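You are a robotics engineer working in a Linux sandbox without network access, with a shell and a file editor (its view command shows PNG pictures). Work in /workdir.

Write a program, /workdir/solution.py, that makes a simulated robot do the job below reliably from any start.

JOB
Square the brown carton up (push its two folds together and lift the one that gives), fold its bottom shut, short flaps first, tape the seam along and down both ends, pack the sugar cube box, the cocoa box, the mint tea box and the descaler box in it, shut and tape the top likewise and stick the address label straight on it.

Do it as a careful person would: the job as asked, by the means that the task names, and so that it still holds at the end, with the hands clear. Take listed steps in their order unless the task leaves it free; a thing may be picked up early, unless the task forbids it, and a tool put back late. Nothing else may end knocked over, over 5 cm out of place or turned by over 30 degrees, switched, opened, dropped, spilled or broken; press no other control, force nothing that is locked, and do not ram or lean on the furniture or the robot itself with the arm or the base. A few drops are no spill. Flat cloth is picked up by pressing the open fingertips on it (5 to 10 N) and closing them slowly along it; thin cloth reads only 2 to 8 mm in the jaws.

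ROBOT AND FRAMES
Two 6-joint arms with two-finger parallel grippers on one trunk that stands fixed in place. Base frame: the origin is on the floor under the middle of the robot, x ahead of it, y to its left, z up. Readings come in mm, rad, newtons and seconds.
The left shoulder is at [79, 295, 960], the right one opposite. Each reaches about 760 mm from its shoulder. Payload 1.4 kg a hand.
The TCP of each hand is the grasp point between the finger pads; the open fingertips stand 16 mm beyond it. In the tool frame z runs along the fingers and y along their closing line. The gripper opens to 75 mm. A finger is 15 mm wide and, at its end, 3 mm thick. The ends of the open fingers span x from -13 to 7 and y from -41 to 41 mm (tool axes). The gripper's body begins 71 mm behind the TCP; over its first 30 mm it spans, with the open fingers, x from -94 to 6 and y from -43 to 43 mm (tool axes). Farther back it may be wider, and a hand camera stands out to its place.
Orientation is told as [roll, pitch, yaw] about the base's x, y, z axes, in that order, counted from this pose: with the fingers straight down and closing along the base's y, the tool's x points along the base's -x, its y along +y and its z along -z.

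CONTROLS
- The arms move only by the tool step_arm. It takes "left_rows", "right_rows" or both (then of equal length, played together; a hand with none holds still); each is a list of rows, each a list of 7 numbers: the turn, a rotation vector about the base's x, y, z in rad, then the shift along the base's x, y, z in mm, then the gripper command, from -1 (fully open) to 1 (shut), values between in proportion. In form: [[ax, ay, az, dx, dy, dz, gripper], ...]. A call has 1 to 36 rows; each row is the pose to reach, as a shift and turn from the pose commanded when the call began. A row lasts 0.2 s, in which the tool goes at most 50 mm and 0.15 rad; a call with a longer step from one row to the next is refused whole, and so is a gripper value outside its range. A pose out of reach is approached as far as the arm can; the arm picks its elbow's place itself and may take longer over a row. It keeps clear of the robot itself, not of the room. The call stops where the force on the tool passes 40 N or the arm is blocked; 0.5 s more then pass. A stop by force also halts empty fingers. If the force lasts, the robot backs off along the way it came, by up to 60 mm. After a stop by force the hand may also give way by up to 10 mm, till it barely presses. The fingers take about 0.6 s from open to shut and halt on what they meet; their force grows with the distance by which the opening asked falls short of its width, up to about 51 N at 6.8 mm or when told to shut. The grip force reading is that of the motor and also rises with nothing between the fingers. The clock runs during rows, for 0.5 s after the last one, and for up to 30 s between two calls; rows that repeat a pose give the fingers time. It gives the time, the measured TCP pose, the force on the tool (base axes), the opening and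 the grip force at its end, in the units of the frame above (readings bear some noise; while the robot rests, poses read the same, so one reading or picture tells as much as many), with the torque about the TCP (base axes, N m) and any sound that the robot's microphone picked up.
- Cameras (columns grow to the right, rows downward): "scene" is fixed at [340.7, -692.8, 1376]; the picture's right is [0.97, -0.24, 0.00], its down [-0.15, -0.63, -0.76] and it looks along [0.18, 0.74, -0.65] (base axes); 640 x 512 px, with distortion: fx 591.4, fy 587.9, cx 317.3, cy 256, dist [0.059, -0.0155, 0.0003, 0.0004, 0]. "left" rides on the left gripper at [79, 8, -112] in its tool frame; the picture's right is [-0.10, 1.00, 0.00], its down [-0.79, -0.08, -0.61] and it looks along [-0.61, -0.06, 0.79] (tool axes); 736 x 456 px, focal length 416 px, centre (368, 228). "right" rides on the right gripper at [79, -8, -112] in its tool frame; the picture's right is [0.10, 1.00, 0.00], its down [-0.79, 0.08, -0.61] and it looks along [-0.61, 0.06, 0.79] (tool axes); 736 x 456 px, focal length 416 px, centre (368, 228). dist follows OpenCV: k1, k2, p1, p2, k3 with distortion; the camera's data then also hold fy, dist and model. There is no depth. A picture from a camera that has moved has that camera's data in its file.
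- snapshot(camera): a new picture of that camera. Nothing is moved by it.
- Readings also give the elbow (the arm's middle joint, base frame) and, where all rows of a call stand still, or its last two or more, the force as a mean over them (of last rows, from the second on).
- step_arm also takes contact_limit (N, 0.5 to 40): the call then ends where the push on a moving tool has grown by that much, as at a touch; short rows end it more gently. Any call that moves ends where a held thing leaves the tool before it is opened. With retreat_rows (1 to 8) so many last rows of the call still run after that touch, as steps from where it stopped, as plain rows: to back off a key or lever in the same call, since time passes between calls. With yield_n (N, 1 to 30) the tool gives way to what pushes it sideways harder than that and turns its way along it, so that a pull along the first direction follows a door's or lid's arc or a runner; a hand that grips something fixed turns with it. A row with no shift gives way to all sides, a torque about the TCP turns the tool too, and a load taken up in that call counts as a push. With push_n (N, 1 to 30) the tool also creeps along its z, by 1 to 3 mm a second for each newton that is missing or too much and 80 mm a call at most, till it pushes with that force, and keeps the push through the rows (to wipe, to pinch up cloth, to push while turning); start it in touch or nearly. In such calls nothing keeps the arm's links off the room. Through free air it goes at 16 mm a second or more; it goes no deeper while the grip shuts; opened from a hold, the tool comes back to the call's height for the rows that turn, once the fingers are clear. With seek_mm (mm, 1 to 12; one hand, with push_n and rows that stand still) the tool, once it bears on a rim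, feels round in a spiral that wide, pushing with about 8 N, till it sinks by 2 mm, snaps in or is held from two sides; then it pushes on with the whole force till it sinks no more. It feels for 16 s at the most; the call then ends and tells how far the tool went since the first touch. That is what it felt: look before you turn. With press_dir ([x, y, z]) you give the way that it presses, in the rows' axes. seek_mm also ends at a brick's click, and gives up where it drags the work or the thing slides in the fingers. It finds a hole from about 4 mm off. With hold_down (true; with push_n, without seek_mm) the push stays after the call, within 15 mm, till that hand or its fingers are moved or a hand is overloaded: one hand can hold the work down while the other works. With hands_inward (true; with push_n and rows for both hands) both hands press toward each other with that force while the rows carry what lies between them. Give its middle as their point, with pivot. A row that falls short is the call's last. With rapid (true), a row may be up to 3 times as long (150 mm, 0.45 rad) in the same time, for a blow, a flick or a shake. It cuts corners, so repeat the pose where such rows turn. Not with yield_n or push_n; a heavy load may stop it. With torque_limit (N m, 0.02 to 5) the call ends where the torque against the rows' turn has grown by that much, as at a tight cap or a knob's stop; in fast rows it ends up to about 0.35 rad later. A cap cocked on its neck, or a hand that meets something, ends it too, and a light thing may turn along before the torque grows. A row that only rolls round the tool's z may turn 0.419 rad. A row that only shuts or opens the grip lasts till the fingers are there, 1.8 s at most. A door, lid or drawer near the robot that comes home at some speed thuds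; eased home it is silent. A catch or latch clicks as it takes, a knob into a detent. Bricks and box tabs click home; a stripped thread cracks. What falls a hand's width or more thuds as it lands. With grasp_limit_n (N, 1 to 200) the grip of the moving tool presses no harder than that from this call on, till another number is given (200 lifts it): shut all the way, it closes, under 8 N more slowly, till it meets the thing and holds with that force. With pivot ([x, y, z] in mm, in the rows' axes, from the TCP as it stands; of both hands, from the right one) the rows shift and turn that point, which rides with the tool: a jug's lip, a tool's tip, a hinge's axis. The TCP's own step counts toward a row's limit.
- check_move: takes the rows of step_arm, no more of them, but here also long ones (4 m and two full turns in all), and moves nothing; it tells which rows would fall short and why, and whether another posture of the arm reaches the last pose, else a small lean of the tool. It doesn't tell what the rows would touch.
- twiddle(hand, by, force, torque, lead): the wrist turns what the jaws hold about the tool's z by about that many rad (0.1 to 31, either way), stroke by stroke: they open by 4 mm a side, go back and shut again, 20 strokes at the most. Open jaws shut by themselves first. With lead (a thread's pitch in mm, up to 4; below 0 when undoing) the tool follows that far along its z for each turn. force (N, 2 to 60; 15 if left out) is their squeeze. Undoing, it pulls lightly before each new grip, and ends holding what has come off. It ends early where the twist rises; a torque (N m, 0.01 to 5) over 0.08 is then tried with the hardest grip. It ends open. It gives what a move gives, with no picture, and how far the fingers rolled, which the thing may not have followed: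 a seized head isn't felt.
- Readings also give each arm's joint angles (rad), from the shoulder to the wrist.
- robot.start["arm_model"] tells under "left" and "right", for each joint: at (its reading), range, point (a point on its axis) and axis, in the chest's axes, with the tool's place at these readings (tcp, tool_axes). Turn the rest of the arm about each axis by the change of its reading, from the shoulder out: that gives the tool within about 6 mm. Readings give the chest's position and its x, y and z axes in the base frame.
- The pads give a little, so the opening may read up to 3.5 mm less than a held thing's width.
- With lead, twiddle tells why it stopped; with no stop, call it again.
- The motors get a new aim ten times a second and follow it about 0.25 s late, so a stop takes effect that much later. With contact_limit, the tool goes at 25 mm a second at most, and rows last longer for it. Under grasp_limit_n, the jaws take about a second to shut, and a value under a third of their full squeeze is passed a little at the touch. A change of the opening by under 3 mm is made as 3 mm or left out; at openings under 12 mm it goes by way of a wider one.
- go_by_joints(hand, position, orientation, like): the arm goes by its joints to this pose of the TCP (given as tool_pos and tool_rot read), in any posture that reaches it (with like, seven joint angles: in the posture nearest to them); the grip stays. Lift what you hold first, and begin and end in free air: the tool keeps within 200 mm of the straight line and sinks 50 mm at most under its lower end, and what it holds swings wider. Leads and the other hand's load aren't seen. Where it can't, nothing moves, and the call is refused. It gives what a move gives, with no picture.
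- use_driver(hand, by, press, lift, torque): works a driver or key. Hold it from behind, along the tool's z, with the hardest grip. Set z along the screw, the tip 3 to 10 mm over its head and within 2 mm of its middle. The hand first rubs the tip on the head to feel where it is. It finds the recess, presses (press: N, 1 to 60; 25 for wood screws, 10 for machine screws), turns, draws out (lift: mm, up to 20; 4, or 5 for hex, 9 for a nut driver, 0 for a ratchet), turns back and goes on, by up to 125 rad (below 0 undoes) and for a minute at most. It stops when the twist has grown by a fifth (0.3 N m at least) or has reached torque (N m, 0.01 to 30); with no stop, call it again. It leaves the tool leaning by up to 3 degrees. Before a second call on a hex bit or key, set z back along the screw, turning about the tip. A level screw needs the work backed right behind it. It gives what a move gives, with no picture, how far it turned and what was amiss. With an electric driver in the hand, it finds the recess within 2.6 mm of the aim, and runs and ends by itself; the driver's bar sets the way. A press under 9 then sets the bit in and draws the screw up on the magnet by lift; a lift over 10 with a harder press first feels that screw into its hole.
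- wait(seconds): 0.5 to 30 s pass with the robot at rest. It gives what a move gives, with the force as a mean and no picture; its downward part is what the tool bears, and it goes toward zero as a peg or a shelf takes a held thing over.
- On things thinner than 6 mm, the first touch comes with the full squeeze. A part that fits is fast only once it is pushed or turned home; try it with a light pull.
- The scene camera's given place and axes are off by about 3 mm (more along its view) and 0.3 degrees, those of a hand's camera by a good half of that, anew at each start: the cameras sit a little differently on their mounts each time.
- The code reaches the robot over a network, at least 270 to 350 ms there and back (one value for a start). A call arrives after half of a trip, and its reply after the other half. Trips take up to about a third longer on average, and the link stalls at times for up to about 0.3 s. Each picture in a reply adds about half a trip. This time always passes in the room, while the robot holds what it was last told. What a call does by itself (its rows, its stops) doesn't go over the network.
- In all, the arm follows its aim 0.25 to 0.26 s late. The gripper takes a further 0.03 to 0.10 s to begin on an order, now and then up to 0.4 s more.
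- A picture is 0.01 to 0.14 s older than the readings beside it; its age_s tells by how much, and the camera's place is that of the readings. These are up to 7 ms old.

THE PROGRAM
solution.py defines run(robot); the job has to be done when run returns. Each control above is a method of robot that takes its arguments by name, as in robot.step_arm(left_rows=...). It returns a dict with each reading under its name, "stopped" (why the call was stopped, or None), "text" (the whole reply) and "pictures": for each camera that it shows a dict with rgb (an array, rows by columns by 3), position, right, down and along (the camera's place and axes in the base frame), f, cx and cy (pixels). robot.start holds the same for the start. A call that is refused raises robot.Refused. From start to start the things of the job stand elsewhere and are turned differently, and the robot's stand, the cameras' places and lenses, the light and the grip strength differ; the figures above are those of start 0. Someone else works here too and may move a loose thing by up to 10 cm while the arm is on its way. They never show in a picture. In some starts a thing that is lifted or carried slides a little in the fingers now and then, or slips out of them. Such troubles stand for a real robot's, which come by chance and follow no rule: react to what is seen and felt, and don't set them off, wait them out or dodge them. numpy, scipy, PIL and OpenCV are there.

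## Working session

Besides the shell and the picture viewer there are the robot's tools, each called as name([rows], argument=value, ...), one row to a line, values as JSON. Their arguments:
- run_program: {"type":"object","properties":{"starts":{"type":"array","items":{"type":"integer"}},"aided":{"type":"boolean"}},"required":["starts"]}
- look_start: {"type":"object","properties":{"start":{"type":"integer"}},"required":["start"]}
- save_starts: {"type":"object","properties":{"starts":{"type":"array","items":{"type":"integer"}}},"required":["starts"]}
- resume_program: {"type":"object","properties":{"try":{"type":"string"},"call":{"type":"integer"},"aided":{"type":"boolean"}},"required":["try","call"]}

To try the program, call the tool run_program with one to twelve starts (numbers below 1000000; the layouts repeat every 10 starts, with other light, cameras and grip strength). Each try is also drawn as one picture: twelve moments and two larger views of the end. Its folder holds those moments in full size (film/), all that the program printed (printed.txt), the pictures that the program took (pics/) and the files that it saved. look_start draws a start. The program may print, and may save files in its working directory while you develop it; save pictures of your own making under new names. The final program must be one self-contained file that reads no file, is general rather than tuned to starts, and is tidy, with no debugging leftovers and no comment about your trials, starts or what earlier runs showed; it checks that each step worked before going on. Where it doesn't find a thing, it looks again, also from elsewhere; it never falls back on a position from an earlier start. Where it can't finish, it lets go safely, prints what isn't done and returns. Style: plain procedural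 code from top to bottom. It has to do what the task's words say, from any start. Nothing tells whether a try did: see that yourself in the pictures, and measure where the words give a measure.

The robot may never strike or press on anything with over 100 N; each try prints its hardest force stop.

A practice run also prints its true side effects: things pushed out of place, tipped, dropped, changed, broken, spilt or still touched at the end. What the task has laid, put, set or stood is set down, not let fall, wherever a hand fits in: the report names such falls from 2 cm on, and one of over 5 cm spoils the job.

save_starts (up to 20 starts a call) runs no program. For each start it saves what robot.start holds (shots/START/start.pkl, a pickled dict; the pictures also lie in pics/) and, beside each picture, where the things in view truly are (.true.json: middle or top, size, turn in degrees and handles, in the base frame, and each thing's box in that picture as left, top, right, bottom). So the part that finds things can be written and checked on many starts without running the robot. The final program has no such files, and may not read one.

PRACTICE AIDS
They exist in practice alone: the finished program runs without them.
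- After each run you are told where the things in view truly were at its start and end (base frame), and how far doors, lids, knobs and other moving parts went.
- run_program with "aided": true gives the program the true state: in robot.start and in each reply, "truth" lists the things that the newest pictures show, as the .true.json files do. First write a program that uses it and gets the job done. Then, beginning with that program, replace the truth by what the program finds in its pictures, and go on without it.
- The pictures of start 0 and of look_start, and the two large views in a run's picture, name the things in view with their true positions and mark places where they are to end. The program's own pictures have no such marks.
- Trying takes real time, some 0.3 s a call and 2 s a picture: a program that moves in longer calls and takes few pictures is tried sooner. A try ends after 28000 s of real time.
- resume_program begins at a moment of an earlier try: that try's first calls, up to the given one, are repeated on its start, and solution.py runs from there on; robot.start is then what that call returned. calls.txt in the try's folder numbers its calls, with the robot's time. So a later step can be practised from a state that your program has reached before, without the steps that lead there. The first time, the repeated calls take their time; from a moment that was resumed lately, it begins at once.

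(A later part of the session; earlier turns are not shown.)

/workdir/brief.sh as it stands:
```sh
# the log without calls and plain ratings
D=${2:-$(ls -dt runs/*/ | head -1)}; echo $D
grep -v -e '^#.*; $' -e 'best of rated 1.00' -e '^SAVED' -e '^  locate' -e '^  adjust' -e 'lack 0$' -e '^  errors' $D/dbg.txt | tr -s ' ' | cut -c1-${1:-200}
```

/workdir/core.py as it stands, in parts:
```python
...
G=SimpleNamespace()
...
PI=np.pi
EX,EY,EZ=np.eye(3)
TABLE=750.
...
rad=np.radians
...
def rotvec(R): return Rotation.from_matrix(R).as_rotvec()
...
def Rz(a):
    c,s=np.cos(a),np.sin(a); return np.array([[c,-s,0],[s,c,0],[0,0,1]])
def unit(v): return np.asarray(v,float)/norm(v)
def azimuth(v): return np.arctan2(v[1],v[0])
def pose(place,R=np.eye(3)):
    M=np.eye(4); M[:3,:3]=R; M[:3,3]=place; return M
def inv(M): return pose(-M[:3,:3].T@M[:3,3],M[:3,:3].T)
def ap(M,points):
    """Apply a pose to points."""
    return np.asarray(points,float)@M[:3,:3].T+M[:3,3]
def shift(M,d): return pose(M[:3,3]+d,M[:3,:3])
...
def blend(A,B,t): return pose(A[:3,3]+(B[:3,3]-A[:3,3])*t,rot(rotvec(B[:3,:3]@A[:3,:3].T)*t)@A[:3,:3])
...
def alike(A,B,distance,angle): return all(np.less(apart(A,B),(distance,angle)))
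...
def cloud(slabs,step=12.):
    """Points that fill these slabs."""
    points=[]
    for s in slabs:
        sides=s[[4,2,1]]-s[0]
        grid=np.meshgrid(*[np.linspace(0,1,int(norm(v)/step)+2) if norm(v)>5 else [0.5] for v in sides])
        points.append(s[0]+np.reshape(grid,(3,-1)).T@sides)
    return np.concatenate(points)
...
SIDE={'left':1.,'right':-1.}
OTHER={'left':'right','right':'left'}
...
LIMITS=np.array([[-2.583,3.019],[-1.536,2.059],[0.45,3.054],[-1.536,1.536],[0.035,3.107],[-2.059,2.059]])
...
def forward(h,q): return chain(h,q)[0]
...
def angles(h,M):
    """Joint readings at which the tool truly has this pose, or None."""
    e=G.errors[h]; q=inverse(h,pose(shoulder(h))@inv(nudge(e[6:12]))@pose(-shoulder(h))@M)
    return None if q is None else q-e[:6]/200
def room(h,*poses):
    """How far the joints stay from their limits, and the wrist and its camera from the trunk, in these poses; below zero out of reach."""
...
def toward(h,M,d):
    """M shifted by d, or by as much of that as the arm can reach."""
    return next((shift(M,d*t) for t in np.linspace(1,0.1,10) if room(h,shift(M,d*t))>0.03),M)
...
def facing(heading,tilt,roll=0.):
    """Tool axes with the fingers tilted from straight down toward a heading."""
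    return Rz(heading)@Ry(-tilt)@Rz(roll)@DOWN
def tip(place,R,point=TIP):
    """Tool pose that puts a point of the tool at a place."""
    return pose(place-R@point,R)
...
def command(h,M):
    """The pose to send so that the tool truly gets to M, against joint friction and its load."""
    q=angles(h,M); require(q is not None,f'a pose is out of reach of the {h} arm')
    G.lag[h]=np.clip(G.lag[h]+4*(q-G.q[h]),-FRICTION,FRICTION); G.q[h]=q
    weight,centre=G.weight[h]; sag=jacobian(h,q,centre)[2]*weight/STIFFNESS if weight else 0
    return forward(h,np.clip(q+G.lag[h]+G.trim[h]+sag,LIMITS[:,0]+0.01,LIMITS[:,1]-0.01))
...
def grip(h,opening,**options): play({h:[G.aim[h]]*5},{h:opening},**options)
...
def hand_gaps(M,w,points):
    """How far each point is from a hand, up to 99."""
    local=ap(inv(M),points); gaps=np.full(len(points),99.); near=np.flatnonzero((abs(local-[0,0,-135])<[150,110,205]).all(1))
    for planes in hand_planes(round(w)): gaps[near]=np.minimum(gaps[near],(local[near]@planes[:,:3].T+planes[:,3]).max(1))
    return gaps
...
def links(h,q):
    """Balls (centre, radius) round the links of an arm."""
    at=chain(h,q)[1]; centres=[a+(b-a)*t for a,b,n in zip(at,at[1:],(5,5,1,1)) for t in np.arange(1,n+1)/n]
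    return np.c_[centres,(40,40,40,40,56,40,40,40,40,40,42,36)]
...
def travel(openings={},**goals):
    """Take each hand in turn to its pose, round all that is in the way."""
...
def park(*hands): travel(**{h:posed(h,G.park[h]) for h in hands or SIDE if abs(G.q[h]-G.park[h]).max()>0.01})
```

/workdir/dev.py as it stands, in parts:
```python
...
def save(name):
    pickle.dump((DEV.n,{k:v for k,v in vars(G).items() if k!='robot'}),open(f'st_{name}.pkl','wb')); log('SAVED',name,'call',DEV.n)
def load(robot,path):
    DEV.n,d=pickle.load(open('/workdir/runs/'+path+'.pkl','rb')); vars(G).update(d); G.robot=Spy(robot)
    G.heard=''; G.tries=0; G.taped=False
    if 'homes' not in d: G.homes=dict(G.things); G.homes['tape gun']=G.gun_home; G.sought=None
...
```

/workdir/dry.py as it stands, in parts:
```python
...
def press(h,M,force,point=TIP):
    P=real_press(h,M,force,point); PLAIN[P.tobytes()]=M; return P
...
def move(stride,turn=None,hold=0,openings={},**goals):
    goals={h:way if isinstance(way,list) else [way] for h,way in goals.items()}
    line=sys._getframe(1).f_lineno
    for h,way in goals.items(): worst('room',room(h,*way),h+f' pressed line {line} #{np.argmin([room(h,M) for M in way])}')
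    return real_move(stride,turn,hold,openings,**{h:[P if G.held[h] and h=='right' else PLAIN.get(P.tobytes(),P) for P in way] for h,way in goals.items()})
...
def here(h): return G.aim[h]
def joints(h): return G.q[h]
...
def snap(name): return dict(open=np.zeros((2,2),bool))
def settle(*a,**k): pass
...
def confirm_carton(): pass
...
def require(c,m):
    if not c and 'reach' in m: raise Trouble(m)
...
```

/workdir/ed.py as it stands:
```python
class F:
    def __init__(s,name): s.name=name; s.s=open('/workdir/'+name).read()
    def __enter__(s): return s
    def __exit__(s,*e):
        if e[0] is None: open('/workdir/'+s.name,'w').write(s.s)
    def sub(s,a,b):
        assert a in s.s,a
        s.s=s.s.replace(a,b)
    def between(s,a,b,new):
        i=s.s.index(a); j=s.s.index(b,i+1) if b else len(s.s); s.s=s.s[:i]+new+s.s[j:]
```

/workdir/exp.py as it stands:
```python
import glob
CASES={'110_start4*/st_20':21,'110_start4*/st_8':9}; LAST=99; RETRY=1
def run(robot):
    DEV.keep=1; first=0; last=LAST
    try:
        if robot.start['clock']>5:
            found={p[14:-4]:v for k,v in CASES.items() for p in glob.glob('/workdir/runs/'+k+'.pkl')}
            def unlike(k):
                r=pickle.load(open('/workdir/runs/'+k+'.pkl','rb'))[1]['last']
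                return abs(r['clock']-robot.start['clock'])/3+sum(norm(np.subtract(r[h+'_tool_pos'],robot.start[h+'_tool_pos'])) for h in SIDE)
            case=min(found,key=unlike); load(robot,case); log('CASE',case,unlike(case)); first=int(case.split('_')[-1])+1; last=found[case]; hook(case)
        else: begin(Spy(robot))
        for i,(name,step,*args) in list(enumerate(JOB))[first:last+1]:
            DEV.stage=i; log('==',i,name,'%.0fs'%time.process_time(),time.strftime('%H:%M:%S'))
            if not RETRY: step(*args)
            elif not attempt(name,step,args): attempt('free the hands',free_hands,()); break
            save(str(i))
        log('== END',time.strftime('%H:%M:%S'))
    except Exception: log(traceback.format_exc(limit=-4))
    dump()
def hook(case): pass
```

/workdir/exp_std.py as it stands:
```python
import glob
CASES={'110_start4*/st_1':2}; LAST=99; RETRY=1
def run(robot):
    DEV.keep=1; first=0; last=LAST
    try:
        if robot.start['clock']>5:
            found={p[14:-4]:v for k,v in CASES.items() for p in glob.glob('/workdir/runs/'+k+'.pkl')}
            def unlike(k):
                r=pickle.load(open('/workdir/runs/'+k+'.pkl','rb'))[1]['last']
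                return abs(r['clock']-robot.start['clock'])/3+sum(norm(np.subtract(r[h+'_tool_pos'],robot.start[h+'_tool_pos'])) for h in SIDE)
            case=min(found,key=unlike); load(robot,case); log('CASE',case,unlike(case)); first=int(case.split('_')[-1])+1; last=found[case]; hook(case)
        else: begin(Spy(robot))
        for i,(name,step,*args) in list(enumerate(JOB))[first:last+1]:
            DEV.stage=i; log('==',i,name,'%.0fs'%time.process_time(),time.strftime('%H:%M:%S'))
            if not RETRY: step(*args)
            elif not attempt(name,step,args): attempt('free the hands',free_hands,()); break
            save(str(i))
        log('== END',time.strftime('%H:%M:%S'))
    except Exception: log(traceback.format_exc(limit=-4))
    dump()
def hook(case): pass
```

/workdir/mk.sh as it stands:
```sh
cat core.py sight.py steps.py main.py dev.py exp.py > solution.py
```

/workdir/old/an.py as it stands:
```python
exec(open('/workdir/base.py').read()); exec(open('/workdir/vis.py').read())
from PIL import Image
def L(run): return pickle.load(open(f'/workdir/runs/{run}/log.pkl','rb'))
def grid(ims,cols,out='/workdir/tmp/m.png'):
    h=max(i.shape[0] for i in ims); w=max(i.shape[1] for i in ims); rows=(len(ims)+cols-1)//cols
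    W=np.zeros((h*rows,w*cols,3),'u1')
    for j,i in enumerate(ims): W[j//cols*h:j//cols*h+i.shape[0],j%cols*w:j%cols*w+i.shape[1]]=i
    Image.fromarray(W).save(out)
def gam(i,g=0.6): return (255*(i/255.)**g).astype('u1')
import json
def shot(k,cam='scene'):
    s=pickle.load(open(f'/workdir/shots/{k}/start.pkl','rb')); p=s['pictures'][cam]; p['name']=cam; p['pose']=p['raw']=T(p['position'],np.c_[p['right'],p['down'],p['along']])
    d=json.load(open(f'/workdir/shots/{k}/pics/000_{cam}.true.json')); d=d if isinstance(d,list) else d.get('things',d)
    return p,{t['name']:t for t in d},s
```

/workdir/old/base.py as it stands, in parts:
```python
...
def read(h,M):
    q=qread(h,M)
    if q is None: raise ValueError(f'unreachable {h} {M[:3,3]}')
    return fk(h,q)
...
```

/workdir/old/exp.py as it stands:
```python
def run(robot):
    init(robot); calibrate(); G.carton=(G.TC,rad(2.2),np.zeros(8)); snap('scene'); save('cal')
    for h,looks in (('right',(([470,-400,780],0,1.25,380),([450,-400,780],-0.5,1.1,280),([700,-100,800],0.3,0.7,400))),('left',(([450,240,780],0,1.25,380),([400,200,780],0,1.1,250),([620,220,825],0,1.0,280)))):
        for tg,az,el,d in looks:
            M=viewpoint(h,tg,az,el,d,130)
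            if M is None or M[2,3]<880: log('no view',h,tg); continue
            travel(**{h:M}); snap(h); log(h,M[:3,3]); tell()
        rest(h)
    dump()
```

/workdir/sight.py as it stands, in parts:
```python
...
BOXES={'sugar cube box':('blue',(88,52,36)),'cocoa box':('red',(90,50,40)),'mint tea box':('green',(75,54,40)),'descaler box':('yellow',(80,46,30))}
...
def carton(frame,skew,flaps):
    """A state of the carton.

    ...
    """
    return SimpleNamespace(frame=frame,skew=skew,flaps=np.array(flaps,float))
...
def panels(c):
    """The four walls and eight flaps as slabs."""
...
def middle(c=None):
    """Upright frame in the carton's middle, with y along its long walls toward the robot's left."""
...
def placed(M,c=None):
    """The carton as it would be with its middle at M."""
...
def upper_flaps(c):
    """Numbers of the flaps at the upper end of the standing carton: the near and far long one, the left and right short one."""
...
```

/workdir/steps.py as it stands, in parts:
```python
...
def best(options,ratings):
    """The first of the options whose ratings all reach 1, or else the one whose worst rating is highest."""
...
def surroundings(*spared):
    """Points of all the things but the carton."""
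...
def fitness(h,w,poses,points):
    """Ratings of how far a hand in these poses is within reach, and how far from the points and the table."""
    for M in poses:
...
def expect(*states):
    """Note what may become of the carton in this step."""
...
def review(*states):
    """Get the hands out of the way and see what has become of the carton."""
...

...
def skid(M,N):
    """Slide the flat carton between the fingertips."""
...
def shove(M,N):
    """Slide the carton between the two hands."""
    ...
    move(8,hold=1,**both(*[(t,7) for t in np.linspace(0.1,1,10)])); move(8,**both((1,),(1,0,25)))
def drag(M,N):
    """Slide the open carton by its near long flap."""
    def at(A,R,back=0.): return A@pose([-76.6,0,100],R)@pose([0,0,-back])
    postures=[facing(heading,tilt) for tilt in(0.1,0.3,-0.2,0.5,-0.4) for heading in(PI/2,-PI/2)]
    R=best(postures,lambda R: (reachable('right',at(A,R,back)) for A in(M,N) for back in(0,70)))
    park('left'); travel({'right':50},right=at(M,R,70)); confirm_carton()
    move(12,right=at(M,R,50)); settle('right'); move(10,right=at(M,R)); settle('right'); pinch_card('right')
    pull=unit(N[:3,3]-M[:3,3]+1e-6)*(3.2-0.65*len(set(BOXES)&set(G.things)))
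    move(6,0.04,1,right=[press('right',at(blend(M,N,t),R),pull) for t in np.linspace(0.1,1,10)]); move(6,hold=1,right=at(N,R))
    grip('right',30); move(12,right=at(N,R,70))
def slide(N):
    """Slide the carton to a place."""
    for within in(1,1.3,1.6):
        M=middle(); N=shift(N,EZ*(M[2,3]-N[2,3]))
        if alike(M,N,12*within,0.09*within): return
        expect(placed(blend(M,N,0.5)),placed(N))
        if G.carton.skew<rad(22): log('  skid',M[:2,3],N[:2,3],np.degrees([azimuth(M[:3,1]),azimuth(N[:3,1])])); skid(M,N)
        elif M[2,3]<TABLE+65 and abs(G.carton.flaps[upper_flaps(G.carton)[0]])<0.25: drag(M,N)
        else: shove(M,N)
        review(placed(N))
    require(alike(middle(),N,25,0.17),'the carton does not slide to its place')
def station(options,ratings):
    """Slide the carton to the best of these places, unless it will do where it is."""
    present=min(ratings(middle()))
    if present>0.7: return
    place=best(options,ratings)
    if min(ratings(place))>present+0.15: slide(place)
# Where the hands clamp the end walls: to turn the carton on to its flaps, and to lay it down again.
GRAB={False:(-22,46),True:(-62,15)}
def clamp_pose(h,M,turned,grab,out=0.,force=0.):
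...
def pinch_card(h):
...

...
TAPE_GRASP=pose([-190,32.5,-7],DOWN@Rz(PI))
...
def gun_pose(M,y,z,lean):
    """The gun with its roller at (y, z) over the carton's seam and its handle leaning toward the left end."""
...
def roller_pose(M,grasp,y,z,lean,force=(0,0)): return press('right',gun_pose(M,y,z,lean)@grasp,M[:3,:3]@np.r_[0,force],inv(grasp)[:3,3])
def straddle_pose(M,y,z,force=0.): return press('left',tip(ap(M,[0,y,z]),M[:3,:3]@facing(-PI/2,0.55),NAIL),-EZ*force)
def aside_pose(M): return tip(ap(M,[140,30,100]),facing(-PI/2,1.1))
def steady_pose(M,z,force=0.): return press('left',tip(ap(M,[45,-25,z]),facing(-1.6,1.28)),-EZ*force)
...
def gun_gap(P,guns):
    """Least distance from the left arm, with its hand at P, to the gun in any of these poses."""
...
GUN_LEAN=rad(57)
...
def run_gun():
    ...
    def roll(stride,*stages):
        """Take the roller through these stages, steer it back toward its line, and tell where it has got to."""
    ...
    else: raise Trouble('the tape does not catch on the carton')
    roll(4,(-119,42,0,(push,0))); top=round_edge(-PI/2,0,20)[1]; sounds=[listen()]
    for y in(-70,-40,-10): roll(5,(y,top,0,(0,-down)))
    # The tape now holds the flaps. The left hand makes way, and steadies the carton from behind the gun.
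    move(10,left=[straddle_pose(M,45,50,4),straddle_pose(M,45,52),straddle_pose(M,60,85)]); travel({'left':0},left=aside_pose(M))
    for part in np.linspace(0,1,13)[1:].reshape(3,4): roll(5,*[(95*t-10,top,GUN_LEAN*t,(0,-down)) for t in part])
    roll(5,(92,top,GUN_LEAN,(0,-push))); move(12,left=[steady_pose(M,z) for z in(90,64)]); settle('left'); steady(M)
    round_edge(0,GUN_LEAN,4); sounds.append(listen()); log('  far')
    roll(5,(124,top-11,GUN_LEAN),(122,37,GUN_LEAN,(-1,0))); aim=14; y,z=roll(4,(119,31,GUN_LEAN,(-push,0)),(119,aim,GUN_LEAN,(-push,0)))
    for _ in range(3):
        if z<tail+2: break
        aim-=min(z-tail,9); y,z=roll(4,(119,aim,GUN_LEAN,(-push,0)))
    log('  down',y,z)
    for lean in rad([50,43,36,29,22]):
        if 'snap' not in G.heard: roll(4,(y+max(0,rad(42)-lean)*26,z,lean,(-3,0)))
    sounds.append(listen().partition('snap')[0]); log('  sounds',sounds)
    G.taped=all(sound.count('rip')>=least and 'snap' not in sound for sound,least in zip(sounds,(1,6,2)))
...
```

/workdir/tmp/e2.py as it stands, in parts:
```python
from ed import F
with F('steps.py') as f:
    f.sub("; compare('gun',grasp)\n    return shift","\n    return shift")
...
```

```bash
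cd /workdir && cat >> exp.py <<'EOF'
def hook(case):
    global log
    plain=log
    def log(*a):
        plain(*a)
        if a[0]!='  far': return
        M=middle(); grasp=shift(TAPE_GRASP,-EZ*9); A=G.sent['right']; plain(G.last['left_elbow'],links('left',joints('left'))[4],links('left',G.q['left'])[4])
        def ask(P):
            B=forward('right',angles('right',P)); r=G.robot.r.check_move(right_rows=[np.r_[rotvec(B[:3,:3]@A[:3,:3].T),B[:3,3]-A[:3,3],1].tolist()]); return 'other arm' in r['text'],r['text']
        plain(ask(roller_pose(M,grasp,125,35,GUN_LEAN))[1][-400:])
        for lean in(57,50):
          for x in(-15,0,15):
            for z in(60,40,20,0):
                plain('lean',lean,'x',x,'z',z,''.join('X' if ask(roller_pose(shift(M,M[:3,0]*x),grasp,y,z,rad(lean)))[0] else '.' for y in range(100,141,8)),[round(gun_gap(G.aim['left'],[gun_pose(shift(M,M[:3,0]*x),y,z,rad(lean))])) for y in range(100,141,8)])
        save('x'); raise ZeroDivisionError
EOF
sh mk.sh
```

```text
(no output)
```

resume_program(try="110_start47", call=476, aided=true)

```text
start 47: the program ran to its end; ended at 1470 s after 193 calls; force stops 0; side effects: parcel front top is still touched; parcel gun is still touched; picture: runs/124_start47/film.png
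truly, at the start (base frame, mm): brown carton middle [528.0, -33.0, 752.0], turned -98.0 degrees; sugar cube box middle [405.0, 127.0, 768.0], turned 2.0 degrees; brown carton inside top [484.0, -27.0, 828.0], turned -98.0 degrees; cocoa box middle [400.0, 220.0, 770.0], turned -14.0 degrees; mint tea box middle [521.0, 132.0, 770.0], turned -21.0 degrees; descaler box middle [527.0, 240.0, 765.0], turned 16.0 degrees; address label middle [688.0, 152.0, 825.0], turned -100.0 degrees; brown carton back bottom flap middle [419.0, -169.0, 761.0], turned to 0.0 degrees (shut 90.0, open 0.0); brown carton right bottom flap middle [418.0, -199.0, 754.0], turned to -0.0 degrees (shut 90.0, open 0.0); brown carton front bottom flap middle [440.0, -20.0, 752.0], turned to 0.0 degrees (shut 90.0, open 0.0); brown carton left bottom flap middle [448.0, 9.0, 758.0], turned to 0.0 degrees (shut 90.0, open 0.0); brown carton back wall middle [506.0, -181.0, 761.0], turned to 178.0 degrees (shut 90.0, open 0.0); brown carton right wall middle [502.0, -211.0, 754.0], turned to 2.0 degrees (shut 90.0, open 0.0); brown carton left wall middle [532.0, -3.0, 758.0], turned to 2.0 degrees (shut 90.0, open 0.0); brown carton back top flap middle [594.0, -194.0, 761.0], turned to 0.0 degrees (shut 90.0, open 0.0); brown carton right top flap middle [586.0, -223.0, 754.0], turned to -0.0 degrees (shut 90.0, open 0.0)
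truly, at the end (base frame, mm): brown carton middle [572.0, -27.0, 802.0], turned -38.0 degrees; mint tea box middle [585.0, -90.0, 777.0], turned -41.0 degrees; descaler box middle [541.0, -147.0, 772.0], turned -41.0 degrees; address label middle [688.0, 152.0, 825.0], turned -100.0 degrees; brown carton front top flap middle [548.0, -57.0, 853.0], turned to 90.3 degrees (shut 90.0, open 0.0); red tape gun middle [367.0, 43.0, 977.0], turned -39.0 degrees; brown carton right top flap middle [579.0, -131.0, 849.0], turned to 90.0 degrees (shut 90.0, open 0.0); brown carton back top flap middle [502.0, -119.0, 853.0], turned to 89.6 degrees (shut 90.0, open 0.0); brown carton left top flap middle [471.0, -45.0, 849.0], turned to 90.0 degrees (shut 90.0, open 0.0); brown carton right wall middle [609.0, -154.0, 802.0], turned to 89.2 degrees (shut 90.0, open 0.0); brown carton right bottom flap middle [579.0, -131.0, 755.0], turned to 89.7 degrees (shut 90.0, open 0.0); brown carton back wall middle [479.0, -149.0, 802.0], turned to 90.8 degrees (shut 90.0, open 0.0); brown carton left wall middle [441.0, -22.0, 802.0], turned to 89.2 degrees (shut 90.0, open 0.0); label feeder middle [714.0, 148.0, 787.0], turned -100.0 degrees; carton leaflet middle [828.0, -169.0, 883.0], turned -93.0 degrees
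truly, parts that move: brown carton back bottom flap turns from 90 (shut) to 0 (open) degrees: 0 at the start, 0 to 90 on the way, 90 at the end; brown carton right bottom flap turns from 90 (shut) to 0 (open) degrees: -0 at the start, -0 to 89.7 on the way, 89.7 at the end; brown carton front bottom flap turns from 90 (shut) to 0 (open) degrees: 0 at the start, 0 to 0 on the way, 0 at the end; brown carton left bottom flap turns from 90 (shut) to 0 (open) degrees: 0 at the start, 0 to 0 on the way, 0 at the end; brown carton back wall turns from 90 (shut) to 0 (open) degrees: 178 at the start, 90.8 to 178 on the way, 90.8 at the end; brown carton right wall turns from 90 (shut) to 0 (open) degrees: 2 at the start, 2 to 89.2 on the way, 89.2 at the end; brown carton left wall turns from 90 (shut) to 0 (open) degrees: 2 at the start, 2 to 89.2 on the way, 89.2 at the end; brown carton back top flap turns from 90 (shut) to 0 (open) degrees: 0 at the start, 0 to 90.3 on the way, 89.6 at the end
```

```bash
cd /workdir; sh brief.sh 460 | sed -n '/^ far/,$p' | head -40
```

```text
 far
[299.0, 206.0, 1076.9] [ 298.9 206. 1076.9 56. ] [ 305. 204.1 1062.8 56. ]
every row is in reach
lean 57 x -15 z 60 ...... [44, 42, 41, 40, 39, 40]
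lean 57 x -15 z 40 ...... [49, 47, 46, 45, 44, 44]
lean 57 x -15 z 20 ...... [57, 55, 54, 53, 52, 52]
lean 57 x -15 z 0 ...... [67, 65, 64, 63, 63, 63]
lean 57 x 0 z 60 ...... [30, 28, 26, 25, 25, 25]
lean 57 x 0 z 40 ...... [36, 33, 32, 31, 30, 30]
lean 57 x 0 z 20 ...... [44, 42, 41, 40, 39, 39]
lean 57 x 0 z 0 ...... [55, 53, 52, 51, 51, 51]
lean 57 x 15 z 60 ...... [16, 14, 12, 11, 10, 10]
lean 57 x 15 z 40 ...... [23, 20, 18, 17, 17, 17]
lean 57 x 15 z 20 ...... [32, 30, 28, 27, 27, 27]
lean 57 x 15 z 0 ...... [44, 42, 41, 40, 39, 39]
lean 50 x -15 z 60 ...... [51, 48, 45, 43, 41, 39]
lean 50 x -15 z 40 ...... [52, 49, 46, 43, 41, 40]
lean 50 x -15 z 20 ...... [56, 53, 50, 47, 46, 44]
lean 50 x -15 z 0 ...... [62, 59, 57, 54, 53, 51]
lean 50 x 0 z 60 ...... [38, 34, 31, 28, 26, 24]
lean 50 x 0 z 40 ...... [39, 35, 32, 29, 27, 25]
lean 50 x 0 z 20 ...... [43, 40, 36, 34, 32, 30]
lean 50 x 0 z 0 ...... [50, 47, 44, 41, 39, 38]
lean 50 x 15 z 60 ...... [26, 21, 18, 14, 12, 10]
lean 50 x 15 z 40 ...... [26, 22, 18, 15, 13, 11]
lean 50 x 15 z 20 ...... [31, 27, 23, 20, 18, 16]
lean 50 x 15 z 0 ...... [39, 35, 32, 29, 27, 25]
Traceback (most recent call last):
 File "solution.py", line 1301, in attempt
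 step(*arguments); expect(); return True
 ~~~~^^^^^^^^^^^^
 File "solution.py", line 1162, in tape
 turn_gun(); place_for_taping(); take_gun(TAPE_GRASP); run_gun(); lay('right',G.held['right'].source)
 ~~~~~~~^^
 File "solution.py", line 1148, in run_gun
 round_edge(0,GUN_LEAN,4); sounds.append(listen()); log(' far')
 ~~~^^^^^^^^^
 File "solution.py", line 1405, in log
 save('x'); raise ZeroDivisionError
 ^^^^^^^^^^^^^^^^^^^^^^^
```

```bash
cd /workdir && ls runs/124_start47/film | tail -5; grep -l "left hand out of reach.*other arm" runs/*/dbg.txt; grep -h -B3 "left hand out of reach.*other arm" runs/1[01]*/dbg.txt | cut -c1-220; python3 - <<'EOF'
from PIL import Image
im=Image.open('/workdir/runs/124_start47/film.png'); print(im.size)
w,h=im.size
im.crop((0,int(h*0.55),w,h)).save('/workdir/tmp/m.png')
EOF
```

```text
07_1364s.png
08_1436s.png
09_1436s.png
10_1470s.png
11_1470s.png
runs/110_start43/dbg.txt
#342 t=963 R [485.9 -83.  966. ] e=[-1.  -2.6  2.7] F=[-3.1 -0.8 -0.7] w=0.0; 
  carton ['scene'] [-0.1  0. ] [-0.   0.  -0.6 -1.2  0.4 -0.3] seen 0.88 agree 0.93 doubt 0.3 cover 47539
  SEE carton [414. -37. 804.] 156 sk 88 [90 90 90 90 -1 -1 -3  1] err [-0.4 -1.8  1.4] 0.4 true sk 87 [90 98 90 94  0  0  1  0] tilt 0
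#344 t=965 L [333.7  -0.5 965.3] e=[-1.1  2.5 -0.2] F=[-2.2  3.4 -1.6] w=0.0; R [485.9 -81.3 962.3] e=[-1.1 -0.8 -1. ] F=[-2.4 -2.3 -0.1] w=0.0; ['left hand out of reach, approached as far as the arm can: row 1 (row 1: t
(1280, 1000)
```

View /workdir/tmp/m.png

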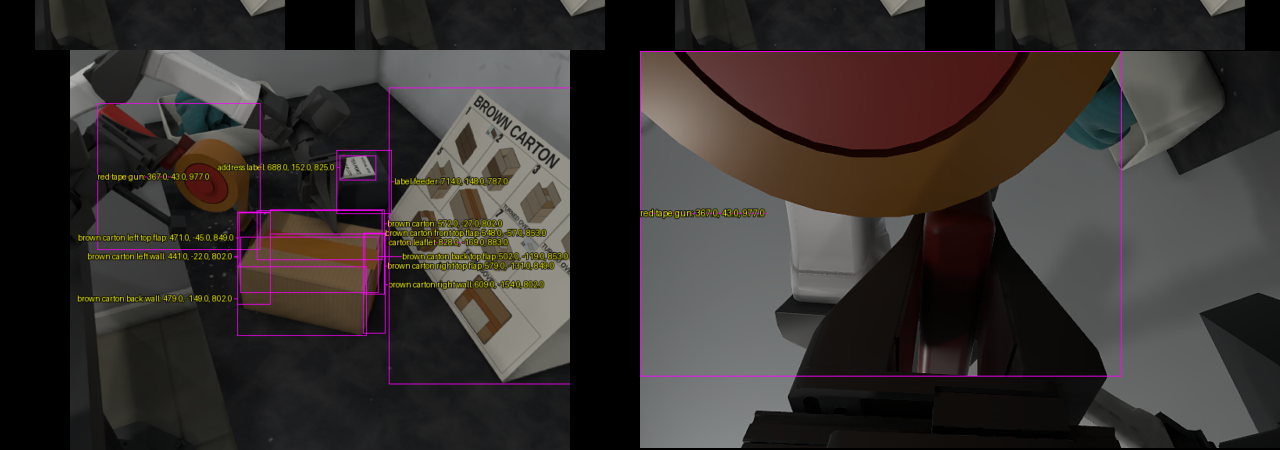

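```bash
cd /workdir && cp exp_std.py exp.py && sed -i "s#^CASES=.*#CASES={'110_start4*/st_20':21,'110_start4*/st_8':9}; LAST=99; RETRY=1#" exp.py && cat >> exp.py <<'EOF'
def hook(case):
    global log
    plain=log
    def log(*a):
        plain(*a)
        if a[0]!='  far': return
        M=middle(); grasp=shift(TAPE_GRASP,-EZ*9); A=G.sent['right']
        def rows(Bs): return [np.r_[rotvec(B[:3,:3]@A[:3,:3].T),B[:3,3]-A[:3,3],1].tolist() for B in Bs]
        def ask(P): return G.robot.r.check_move(right_rows=rows([forward('right',angles('right',P))]))['text']
        for x in(20,30,40,55,70): plain(x,ask(roller_pose(shift(M,M[:3,0]*x),grasp,120,45,GUN_LEAN))[-200:])
        plain('sent',ap(inv(M)@A,inv(grasp)[:3,3]),G.q['right']*57.3,joints('right')*57.3,G.lag['right']*57.3,G.trim['right']*57.3)
        for x in(0,6):
          for y in(112,118,124):
            plain(x,y,[ 'X' if 'every' not in G.robot.r.check_move(right_rows=rows([command('right',roller_pose(shift(M,M[:3,0]*x),grasp,y,z,GUN_LEAN))]))['text'] else '.' for z in(55,48,41,35)])
        for y,z in ((112,42),(115,42),(118,42),(121,42),(124,42),(127,42),(130,42),(133,42)):
            try: move(5,right=roller_pose(M,grasp,y,z,GUN_LEAN)); plain(y,z,ap(inv(M)@here('right'),inv(grasp)[:3,3]),G.last['right_elbow'],G.last['right_joint angles'])
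            except Trouble: plain(G.last['text']); break
        G.robot.snapshot(camera='scene'); snap('scene'); snap('left')
        save('x'); raise ZeroDivisionError
EOF
sh mk.sh
```

```text
(no output)
```

resume_program(try="110_start47", call=476, aided=true)

```text
start 47: the program ran to its end; ended at 1631 s after 176 calls; force stops 0; side effects: parcel front top is still touched; parcel gun is still touched; picture: runs/125_start47/film.png
truly, at the start (base frame, mm): brown carton middle [528.0, -33.0, 752.0], turned -98.0 degrees; sugar cube box middle [405.0, 127.0, 768.0], turned 2.0 degrees; brown carton inside top [484.0, -27.0, 828.0], turned -98.0 degrees; cocoa box middle [400.0, 220.0, 770.0], turned -14.0 degrees; mint tea box middle [521.0, 132.0, 770.0], turned -21.0 degrees; descaler box middle [527.0, 240.0, 765.0], turned 16.0 degrees; address label middle [688.0, 152.0, 825.0], turned -100.0 degrees; brown carton back bottom flap middle [419.0, -169.0, 761.0], turned to 0.0 degrees (shut 90.0, open 0.0); brown carton right bottom flap middle [418.0, -199.0, 754.0], turned to -0.0 degrees (shut 90.0, open 0.0); brown carton front bottom flap middle [440.0, -20.0, 752.0], turned to 0.0 degrees (shut 90.0, open 0.0); brown carton left bottom flap middle [448.0, 9.0, 758.0], turned to 0.0 degrees (shut 90.0, open 0.0); brown carton back wall middle [506.0, -181.0, 761.0], turned to 178.0 degrees (shut 90.0, open 0.0); brown carton right wall middle [502.0, -211.0, 754.0], turned to 2.0 degrees (shut 90.0, open 0.0); brown carton left wall middle [532.0, -3.0, 758.0], turned to 2.0 degrees (shut 90.0, open 0.0); brown carton back top flap middle [594.0, -194.0, 761.0], turned to 0.0 degrees (shut 90.0, open 0.0); brown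 carton right top flap middle [586.0, -223.0, 754.0], turned to -0.0 degrees (shut 90.0, open 0.0)
truly, at the end (base frame, mm): brown carton middle [569.0, -30.0, 802.0], turned -37.0 degrees; address label middle [688.0, 152.0, 825.0], turned -100.0 degrees; brown carton front top flap middle [546.0, -60.0, 853.0], turned to 90.3 degrees (shut 90.0, open 0.0); red tape gun middle [349.0, 55.0, 969.0], turned -37.0 degrees; brown carton right top flap middle [577.0, -133.0, 849.0], turned to 90.0 degrees (shut 90.0, open 0.0); brown carton back top flap middle [500.0, -122.0, 853.0], turned to 89.9 degrees (shut 90.0, open 0.0); brown carton left top flap middle [469.0, -49.0, 849.0], turned to 90.0 degrees (shut 90.0, open 0.0); brown carton right wall middle [608.0, -156.0, 802.0], turned to 89.2 degrees (shut 90.0, open 0.0); brown carton back wall middle [477.0, -153.0, 802.0], turned to 90.8 degrees (shut 90.0, open 0.0); brown carton back bottom flap middle [500.0, -122.0, 752.0], turned to 90.0 degrees (shut 90.0, open 0.0); brown carton left wall middle [438.0, -26.0, 802.0], turned to 89.2 degrees (shut 90.0, open 0.0); label feeder middle [714.0, 148.0, 787.0], turned -100.0 degrees; carton leaflet middle [828.0, -169.0, 883.0], turned -93.0 degrees
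truly, parts that move: brown carton back bottom flap turns from 90 (shut) to 0 (open) degrees: 0 at the start, 0 to 90 on the way, 90 at the end; brown carton right bottom flap turns from 90 (shut) to 0 (open) degrees: -0 at the start, -0 to 89.7 on the way, 89.7 at the end; brown carton front bottom flap turns from 90 (shut) to 0 (open) degrees: 0 at the start, 0 to 0 on the way, 0 at the end; brown carton left bottom flap turns from 90 (shut) to 0 (open) degrees: 0 at the start, 0 to 0 on the way, 0 at the end; brown carton back wall turns from 90 (shut) to 0 (open) degrees: 178 at the start, 90.8 to 178 on the way, 90.8 at the end; brown carton right wall turns from 90 (shut) to 0 (open) degrees: 2 at the start, 2 to 89.2 on the way, 89.2 at the end; brown carton left wall turns from 90 (shut) to 0 (open) degrees: 2 at the start, 2 to 89.2 on the way, 89.2 at the end; brown carton back top flap turns from 90 (shut) to 0 (open) degrees: 0 at the start, 0 to 90.3 on the way, 89.9 at the end
Could not tape the seam: the roller does not go round an edge.
```

```bash
cd /workdir; sh brief.sh 460 | sed -n '/^ far/,/Traceback/p' | head -60
```

```text
 far
20 every row is in reach
30 every row is in reach
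40 every row is in reach
55 every row is in reach
70 w 1: the arm would meet the other arm; short by 17.0 mm and 0.017 rad; no clear posture reaches the last pose from here; it does with the tool turned by [0.175, -0.122, -0.14] rad about the base axes)
sent [ 14.6 123.3 87.6] [ 62.9 11.5 145.2 -64.2 99.5 -53.4] [ 62.8 9.9 145. -67.3 98.7 -54.7] [ 0.2 -0.6 0.5 -0.3 0.5 -0.4] [-0.2 -0.4 0.2 -0.3 -0.5 0.4]
0 112 ['.', '.', '.', '.']
0 118 ['.', '.', '.', '.']
0 124 ['.', '.', '.', '.']
6 112 ['X', '.', '.', '.']
6 118 ['X', '.', '.', '.']
6 124 ['X', '.', '.', '.']
112 42 [ 4.2 118.2 43.3] [97.0, -225.1, 1216.1] [1.114, 0.241, 0.0, 2.539, -1.283, 1.74, -0.983]
115 42 [ 3.2 119. 43.4] [96.1, -224.9, 1215.9] [1.121, 0.243, 0.0, 2.539, -1.283, 1.749, -0.988]
118 42 [ 3.6 119.6 46.4] [96.1, -224.0, 1215.9] [1.129, 0.244, 0.0, 2.532, -1.283, 1.765, -0.995]
121 42 [ 2.5 121.4 44.9] [96.0, -222.1, 1215.6] [1.138, 0.25, 0.0, 2.531, -1.283, 1.775, -0.998]
124 42 [ 2.2 124.5 43.6] [95.0, -221.1, 1214.9] [1.148, 0.255, 0.0, 2.529, -1.283, 1.784, -0.998]
127 42 [ 1.8 126.7 42.5] [95.1, -220.0, 1215.0] [1.155, 0.257, 0.0, 2.525, -1.274, 1.789, -0.998]
130 42 [ 1.4 130.6 43. ] [94.0, -220.0, 1214.8] [1.169, 0.258, 0.0, 2.522, -1.274, 1.805, -0.998]
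133 42 [ 2.2 133.4 43.3] [93.9, -217.9, 1215.1] [1.178, 0.262, 0.0, 2.517, -1.274, 1.813, -1.0]
Traceback (most recent call last):
```

```bash
cd /workdir && cat > tmp/e3.py <<'EOF'
from ed import F
with F('steps.py') as f:
    f.sub("roll(5,(124,top-11,GUN_LEAN),(122,37,GUN_LEAN,(-1,0))); aim=14","roll(5,(122,35,GUN_LEAN)); aim=14")
    f.sub("def aside_pose(M): return tip(ap(M,[140,30,100]),facing(-PI/2,1.1))","def aside_pose(M): return toward('left',tip(ap(M,[100,30,100]),facing(-PI/2,1.1)),M[:3,0]*40)")
EOF
python3 tmp/e3.py; cp exp_std.py exp.py; sh brief.sh 200 runs/110_start48 | sed -n '/^== 11/,$p' | grep -v -e '^ carton' -e '^ route' | head -70
```

```text
== 11 stand the carton up 85s 09:57:08
 best of rated 0.72 @7 shove_postures.<locals>.on_the_way
 best of rated 0.94 @3 shove_postures.<locals>.<lambda>
 best of rated 0.98 @28 shove_postures.<locals>.on_the_way
 SEE carton [437. -21. 828.] 91 sk 87 [90 90 90 90 0 0 0 0] err [ 1.2 -2.6 -0.4] -0.0 true sk 88 [90 98 90 98 0 0 1 0] tilt 0
 SEE carton [501. -51. 828.] 123 sk 87 [90 90 90 90 0 0 0 0]
 SEE carton [502. -51. 828.] 123 sk 87 [90 90 90 90 0 0 0 0] err [ 1.6 -2.3 -0.5] -0.2 true sk 88 [90 90 90 98 0 0 1 1] tilt 0
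 SEE carton [421. -34. 804.] 119 sk 88 [90 90 90 90 0 -1 1 2]
== 12 splay the short top flaps 91s 09:57:47
 SEE carton [421. -35. 804.] 119 sk 88 [90 90 90 90 0 -1 1 2] err [ 0.6 -5.9 1.6] 0.3 true sk 88 [90 90 90 96 -1 0 1 1] tilt 0
#374 t=1073 
 SEE carton [423. -36. 804.] 118 sk 88 [ 90 90 90 90 0 -49 4 -70]
== 13 pack the sugar cube box 93s 09:58:04
 SEE sugar cube box [326. 262. 768.] -12 err [ 0.3 -1. 0. ] -0.6
 SEE carton [423. -36. 804.] 118 sk 88 [ 90 90 90 90 0 -49 3 -69] err [ 0.6 -5.8 1.5] 0.1 true sk 88 [ 90 90 90 96 -1 -51 1 -70] tilt 0
 stowed -3.216291596422707
 in slot 0.5201601638886302
== 14 pack the cocoa box 95s 09:58:22
 SEE cocoa box [290. 350. 770.] 13 err [ 1.3 -1.5 0. ] 0.2
 SEE carton [423. -36. 804.] 118 sk 88 [ 90 90 90 90 0 -49 3 -70] err [ 0.5 -5.9 1.5] 0.1 true sk 88 [ 90 90 90 90 -1 -51 1 -70] tilt 0
 stowed 1.0712874059378237
 in slot 0.5677619205664344
== 15 pack the mint tea box 97s 09:58:43
 SEE mint tea box [459. 234. 770.] 13 err [-1.7 -3.3 0. ] -0.3
 SEE carton [423. -36. 804.] 118 sk 88 [ 90 90 90 90 0 -49 3 -69] err [ 0.4 -5.7 1.5] 0.1 true sk 88 [ 90 96 90 90 -1 -51 1 -70] tilt 0
 stowed -1.223459858782121
 in slot 0.5277856939298946
== 16 pack the descaler box 102s 09:59:12
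 SEE descaler box [417. 368. 765.] -14 err [ 1.8 -0.7 0. ] -0.3
 SEE carton [423. -36. 804.] 118 sk 88 [ 90 90 90 90 0 -49 3 -69] err [ 0.4 -5.9 1.6] 0.0 true sk 88 [ 90 90 90 90 -1 -51 1 -70] tilt 0
 stowed 5.250195560350107
 in slot 0.59030241594864
== 17 fold the short top flaps 105s 09:59:38
 postures left [array([1.3, 1. ]), array([1.3, 1.1]), array([1.3, 0.9]), array([1.3, 0.8]), array([1.3, 0.8])]
 best of rated 0.96 @1 fold_postures.<locals>.ratings
 postures right [array([1.1, 0.8]), array([1.2, 1. ]), array([1.3, 0.9]), array([1.3, 0.8]), array([1.3, 0.8])]
 SEE carton [423. -37. 804.] 118 sk 88 [ 90 90 90 90 0 -49 2 -70] err [ 0.8 -6.8 1.4] -0.0 true sk 88 [ 90 90 90 90 -1 -51 1 -70] tilt 0
#466 t=1320 
 short [array([-0.1, 66. , 17.3]), array([ -2.5, -64.4, 16.9])]
 SEE carton [426. -40. 804.] 118 sk 88 [90 90 90 90 0 82 0 82]
== 18 fold the far long flap 107s 10:00:23
 best of rated -9.03 @2 drag.<locals>.<lambda>
TROUBLE a pose is out of reach of the right arm [('fold_long', 1016), ('place_for_taping', 1089), ('station', 898), ('slide', 889), ('drag', 877), ('travel', 292)]
 SEE carton [426. -40. 804.] 118 sk 88 [90 90 90 90 0 80 0 82]
 SEE label [555. 247. 825.] 3 err [ 0.5 -3.4 0. ] 0.4
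 best of rated -9.03 @2 drag.<locals>.<lambda>
TROUBLE a pose is out of reach of the right arm [('fold_long', 1016), ('place_for_taping', 1089), ('station', 898), ('slide', 889), ('drag', 877), ('travel', 292)]
 SEE carton [426. -40. 804.] 118 sk 88 [90 90 90 90 0 80 0 81]
 SEE label [555. 247. 825.] 3 err [ 0.5 -3.4 0. ] 0.4
 best of rated -9.03 @2 drag.<locals>.<lambda>
TROUBLE a pose is out of reach of the right arm [('fold_long', 1016), ('place_for_taping', 1089), ('station', 898), ('slide', 889), ('drag', 877), ('travel', 292)]
 SEE carton [426. -40. 804.] 118 sk 88 [90 90 90 90 0 80 0 81]
 SEE label [555. 247. 825.] 3 err [ 0.5 -3.4 0. ] 0.4
 best of rated -9.03 @2 drag.<locals>.<lambda>
TROUBLE a pose is out of reach of the right arm [('fold_long', 1016), ('place_for_taping', 1089), ('station', 898), ('slide', 889), ('drag', 877), ('travel', 292)]
== END 10:00:39
```

```bash
cd /workdir && cat > tmp/g2.py <<'EOF'
exec(open('/workdir/an.py').read())
DEV.n,d=pickle.load(open('/workdir/runs/110_start48/st_17.pkl','rb')); vars(G).update(d)
M=middle(); N=pose([520,-100,803.7],Rz(rad(50)))
np.set_printoptions(precision=2)
for h in SIDE:
  for side in(-1,1):
    for heading in (PI/2,-PI/2):
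      for y in (0,):
        print(h,side,round(heading,1),y,[np.array([room(h,A@pose([side*76.6,y,100],facing(heading,tilt))@pose([0,0,-back])) for A in(M,N) for back in(0,70)]).min().round(2) for tilt in(-0.4,-0.2,0.1,0.3,0.5,0.8)])
P=M@pose([-76.6,0,100],facing(PI/2,0.1))
for back in(0,35,50,70): print(back,angles('right',P@pose([0,0,-back])),room('right',P@pose([0,0,-back])))
P=N@pose([-76.6,0,100],facing(PI/2,0.1))
for back in(0,35,50,70): print(back,angles('right',P@pose([0,0,-back])),room('right',P@pose([0,0,-back])))
print(LIMITS.T)
EOF
python3 tmp/g2.py 2>&1 | sed 's/np.float64//g'
```

```text
left -1 1.6 0 [(-0.97), (-1.0), (-1.0), (-1.0), (-1.0), (-1.0)]
left -1 -1.6 0 [(-1.0), (-1.0), (-1.0), (-1.0), (-1.0), (0.51)]
left 1 1.6 0 [(-0.92), (-1.0), (-1.0), (-1.0), (-1.0), (-1.0)]
left 1 -1.6 0 [(-1.0), (-1.0), (-1.0), (-1.0), (-1.0), (0.53)]
right -1 1.6 0 [(-0.1), (-0.02), (-0.19), (-1.0), (-1.0), (-1.0)]
right -1 -1.6 0 [(-1.0), (-1.0), (-0.17), (-0.03), (-0.14), (-0.39)]
right 1 1.6 0 [(-1.0), (-1.0), (-1.0), (-1.0), (-1.0), (-1.0)]
right 1 -1.6 0 [(-1.0), (-1.0), (-1.0), (-1.0), (-1.0), (-1.0)]
0 [ 0.71  0.5   1.49  1.21  1.5  -1.37] 0.3276588217056222
35 [ 0.7   0.48  1.37  1.34  1.5  -1.38] 0.19655091557464655
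50 [ 0.69  0.48  1.32  1.4   1.5  -1.39] 0.13807645732789875
70 [ 0.69  0.48  1.24  1.48  1.5  -1.39] 0.05730137406400626
0 [ 0.39  0.72  1.15  1.4   1.51 -2.08] -0.021293525697113402
35 [ 0.38  0.73  0.99  1.55  1.51 -2.09] -0.028930722849365598
50 [ 0.38  0.74  0.9   1.62  1.51 -2.09] -0.0824532886215481
70 [ 0.38  0.78  0.76  1.72  1.51 -2.1 ] -0.18786894746128446
[[-2.58 -1.54  0.45 -1.54  0.04 -2.06]
 [ 3.02  2.06  3.05  1.54  3.11  2.06]]
```

```bash
cd /workdir && cat > tmp/e4.py <<'EOF'
from ed import F
with F('steps.py') as f:
    f.between("def drag(M,N):","def station(",'''def drag(M,N):
    """Slide the open carton by its near long flap."""
    def at(A,R,back=0.): return A@pose([-76.6,0,100],R)@pose([0,0,-back])
    points=surroundings(); walls=cloud(np.delete(panels(G.carton),4+upper_flaps(G.carton)[0],0))
    postures=[('right',facing(heading,tilt)) for tilt in(0.1,0.3,-0.2,0.5,-0.4) for heading in(PI/2,-PI/2)]
    def ratings(posture):
        h,R=posture; yield from fitness(h,50,(at(A,R,back) for A in(N,M) for back in(70,0)),points); yield hand_gaps(at(M,R),50,walls).min()/8
    h,R=best(postures+[('left',facing(-PI/2,tilt)) for tilt in(0.8,0.7,0.6,0.9)],ratings)
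    park(OTHER[h]); travel({h:50},**{h:at(M,R,70)}); confirm_carton()
    move(12,**{h:at(M,R,58)}); settle(h); move(10,**{h:at(M,R)}); settle(h); pinch_card(h)
    pull=unit(N[:3,3]-M[:3,3]+1e-6)*(3.2-0.65*len(set(BOXES)&set(G.things)))
    move(6,0.04,1,**{h:[press(h,at(blend(M,N,t),R),pull) for t in np.linspace(0.1,1,10)]}); move(6,hold=1,**{h:at(N,R)})
    grip(h,30); move(12,**{h:at(N,R,70)})
def slide(N,slack=1.):
    """Slide the carton to a place."""
    for within in np.array([1,1.3,1.6])*slack:
        M=middle(); N=shift(N,EZ*(M[2,3]-N[2,3]))
        if alike(M,N,12*within,0.09*within): return
        expect(placed(blend(M,N,0.5)),placed(N))
        if G.carton.skew<rad(22): log('  skid',M[:2,3],N[:2,3],np.degrees([azimuth(M[:3,1]),azimuth(N[:3,1])])); skid(M,N)
        elif M[2,3]<TABLE+65 and abs(G.carton.flaps[upper_flaps(G.carton)[0]])<0.25: drag(M,N)
        else: shove(M,N)
        review(placed(N))
    require(alike(middle(),N,25,0.17),'the carton does not slide to its place')
''')
    f.sub("    if min(ratings(place))>present+0.15: slide(place)\n","    if min(ratings(place))>present+0.15: slide(place)\n    if min(ratings(middle()))<min(0,min(ratings(place))-0.3): slide(place,0.4)\n")
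EOF
python3 tmp/e4.py; FROM=110_start48/st_17 UPTO='fold the near long flap' python3 dry.py 8 -a -v | cut -c1-200 | grep -v route;  sed -i "s#^CASES=.*#CASES={'110_start48/st_17':24}; LAST=99; RETRY=1#" exp.py; sh mk.sh; grep 'SAVED 17' runs/110_start48/dbg.txt
```

```text
== layout 8 front 239.0
  best of rated 1.00 @None place_for_taping.<locals>.ratings
  best of rated 1.00 @1 drag.<locals>.ratings
  fold the far long flap: -> [ 505. -100.] 140 7s   
  fold the near long flap: -> [ 505. -100.] 140 2s   
SAVED 17 call 471
```

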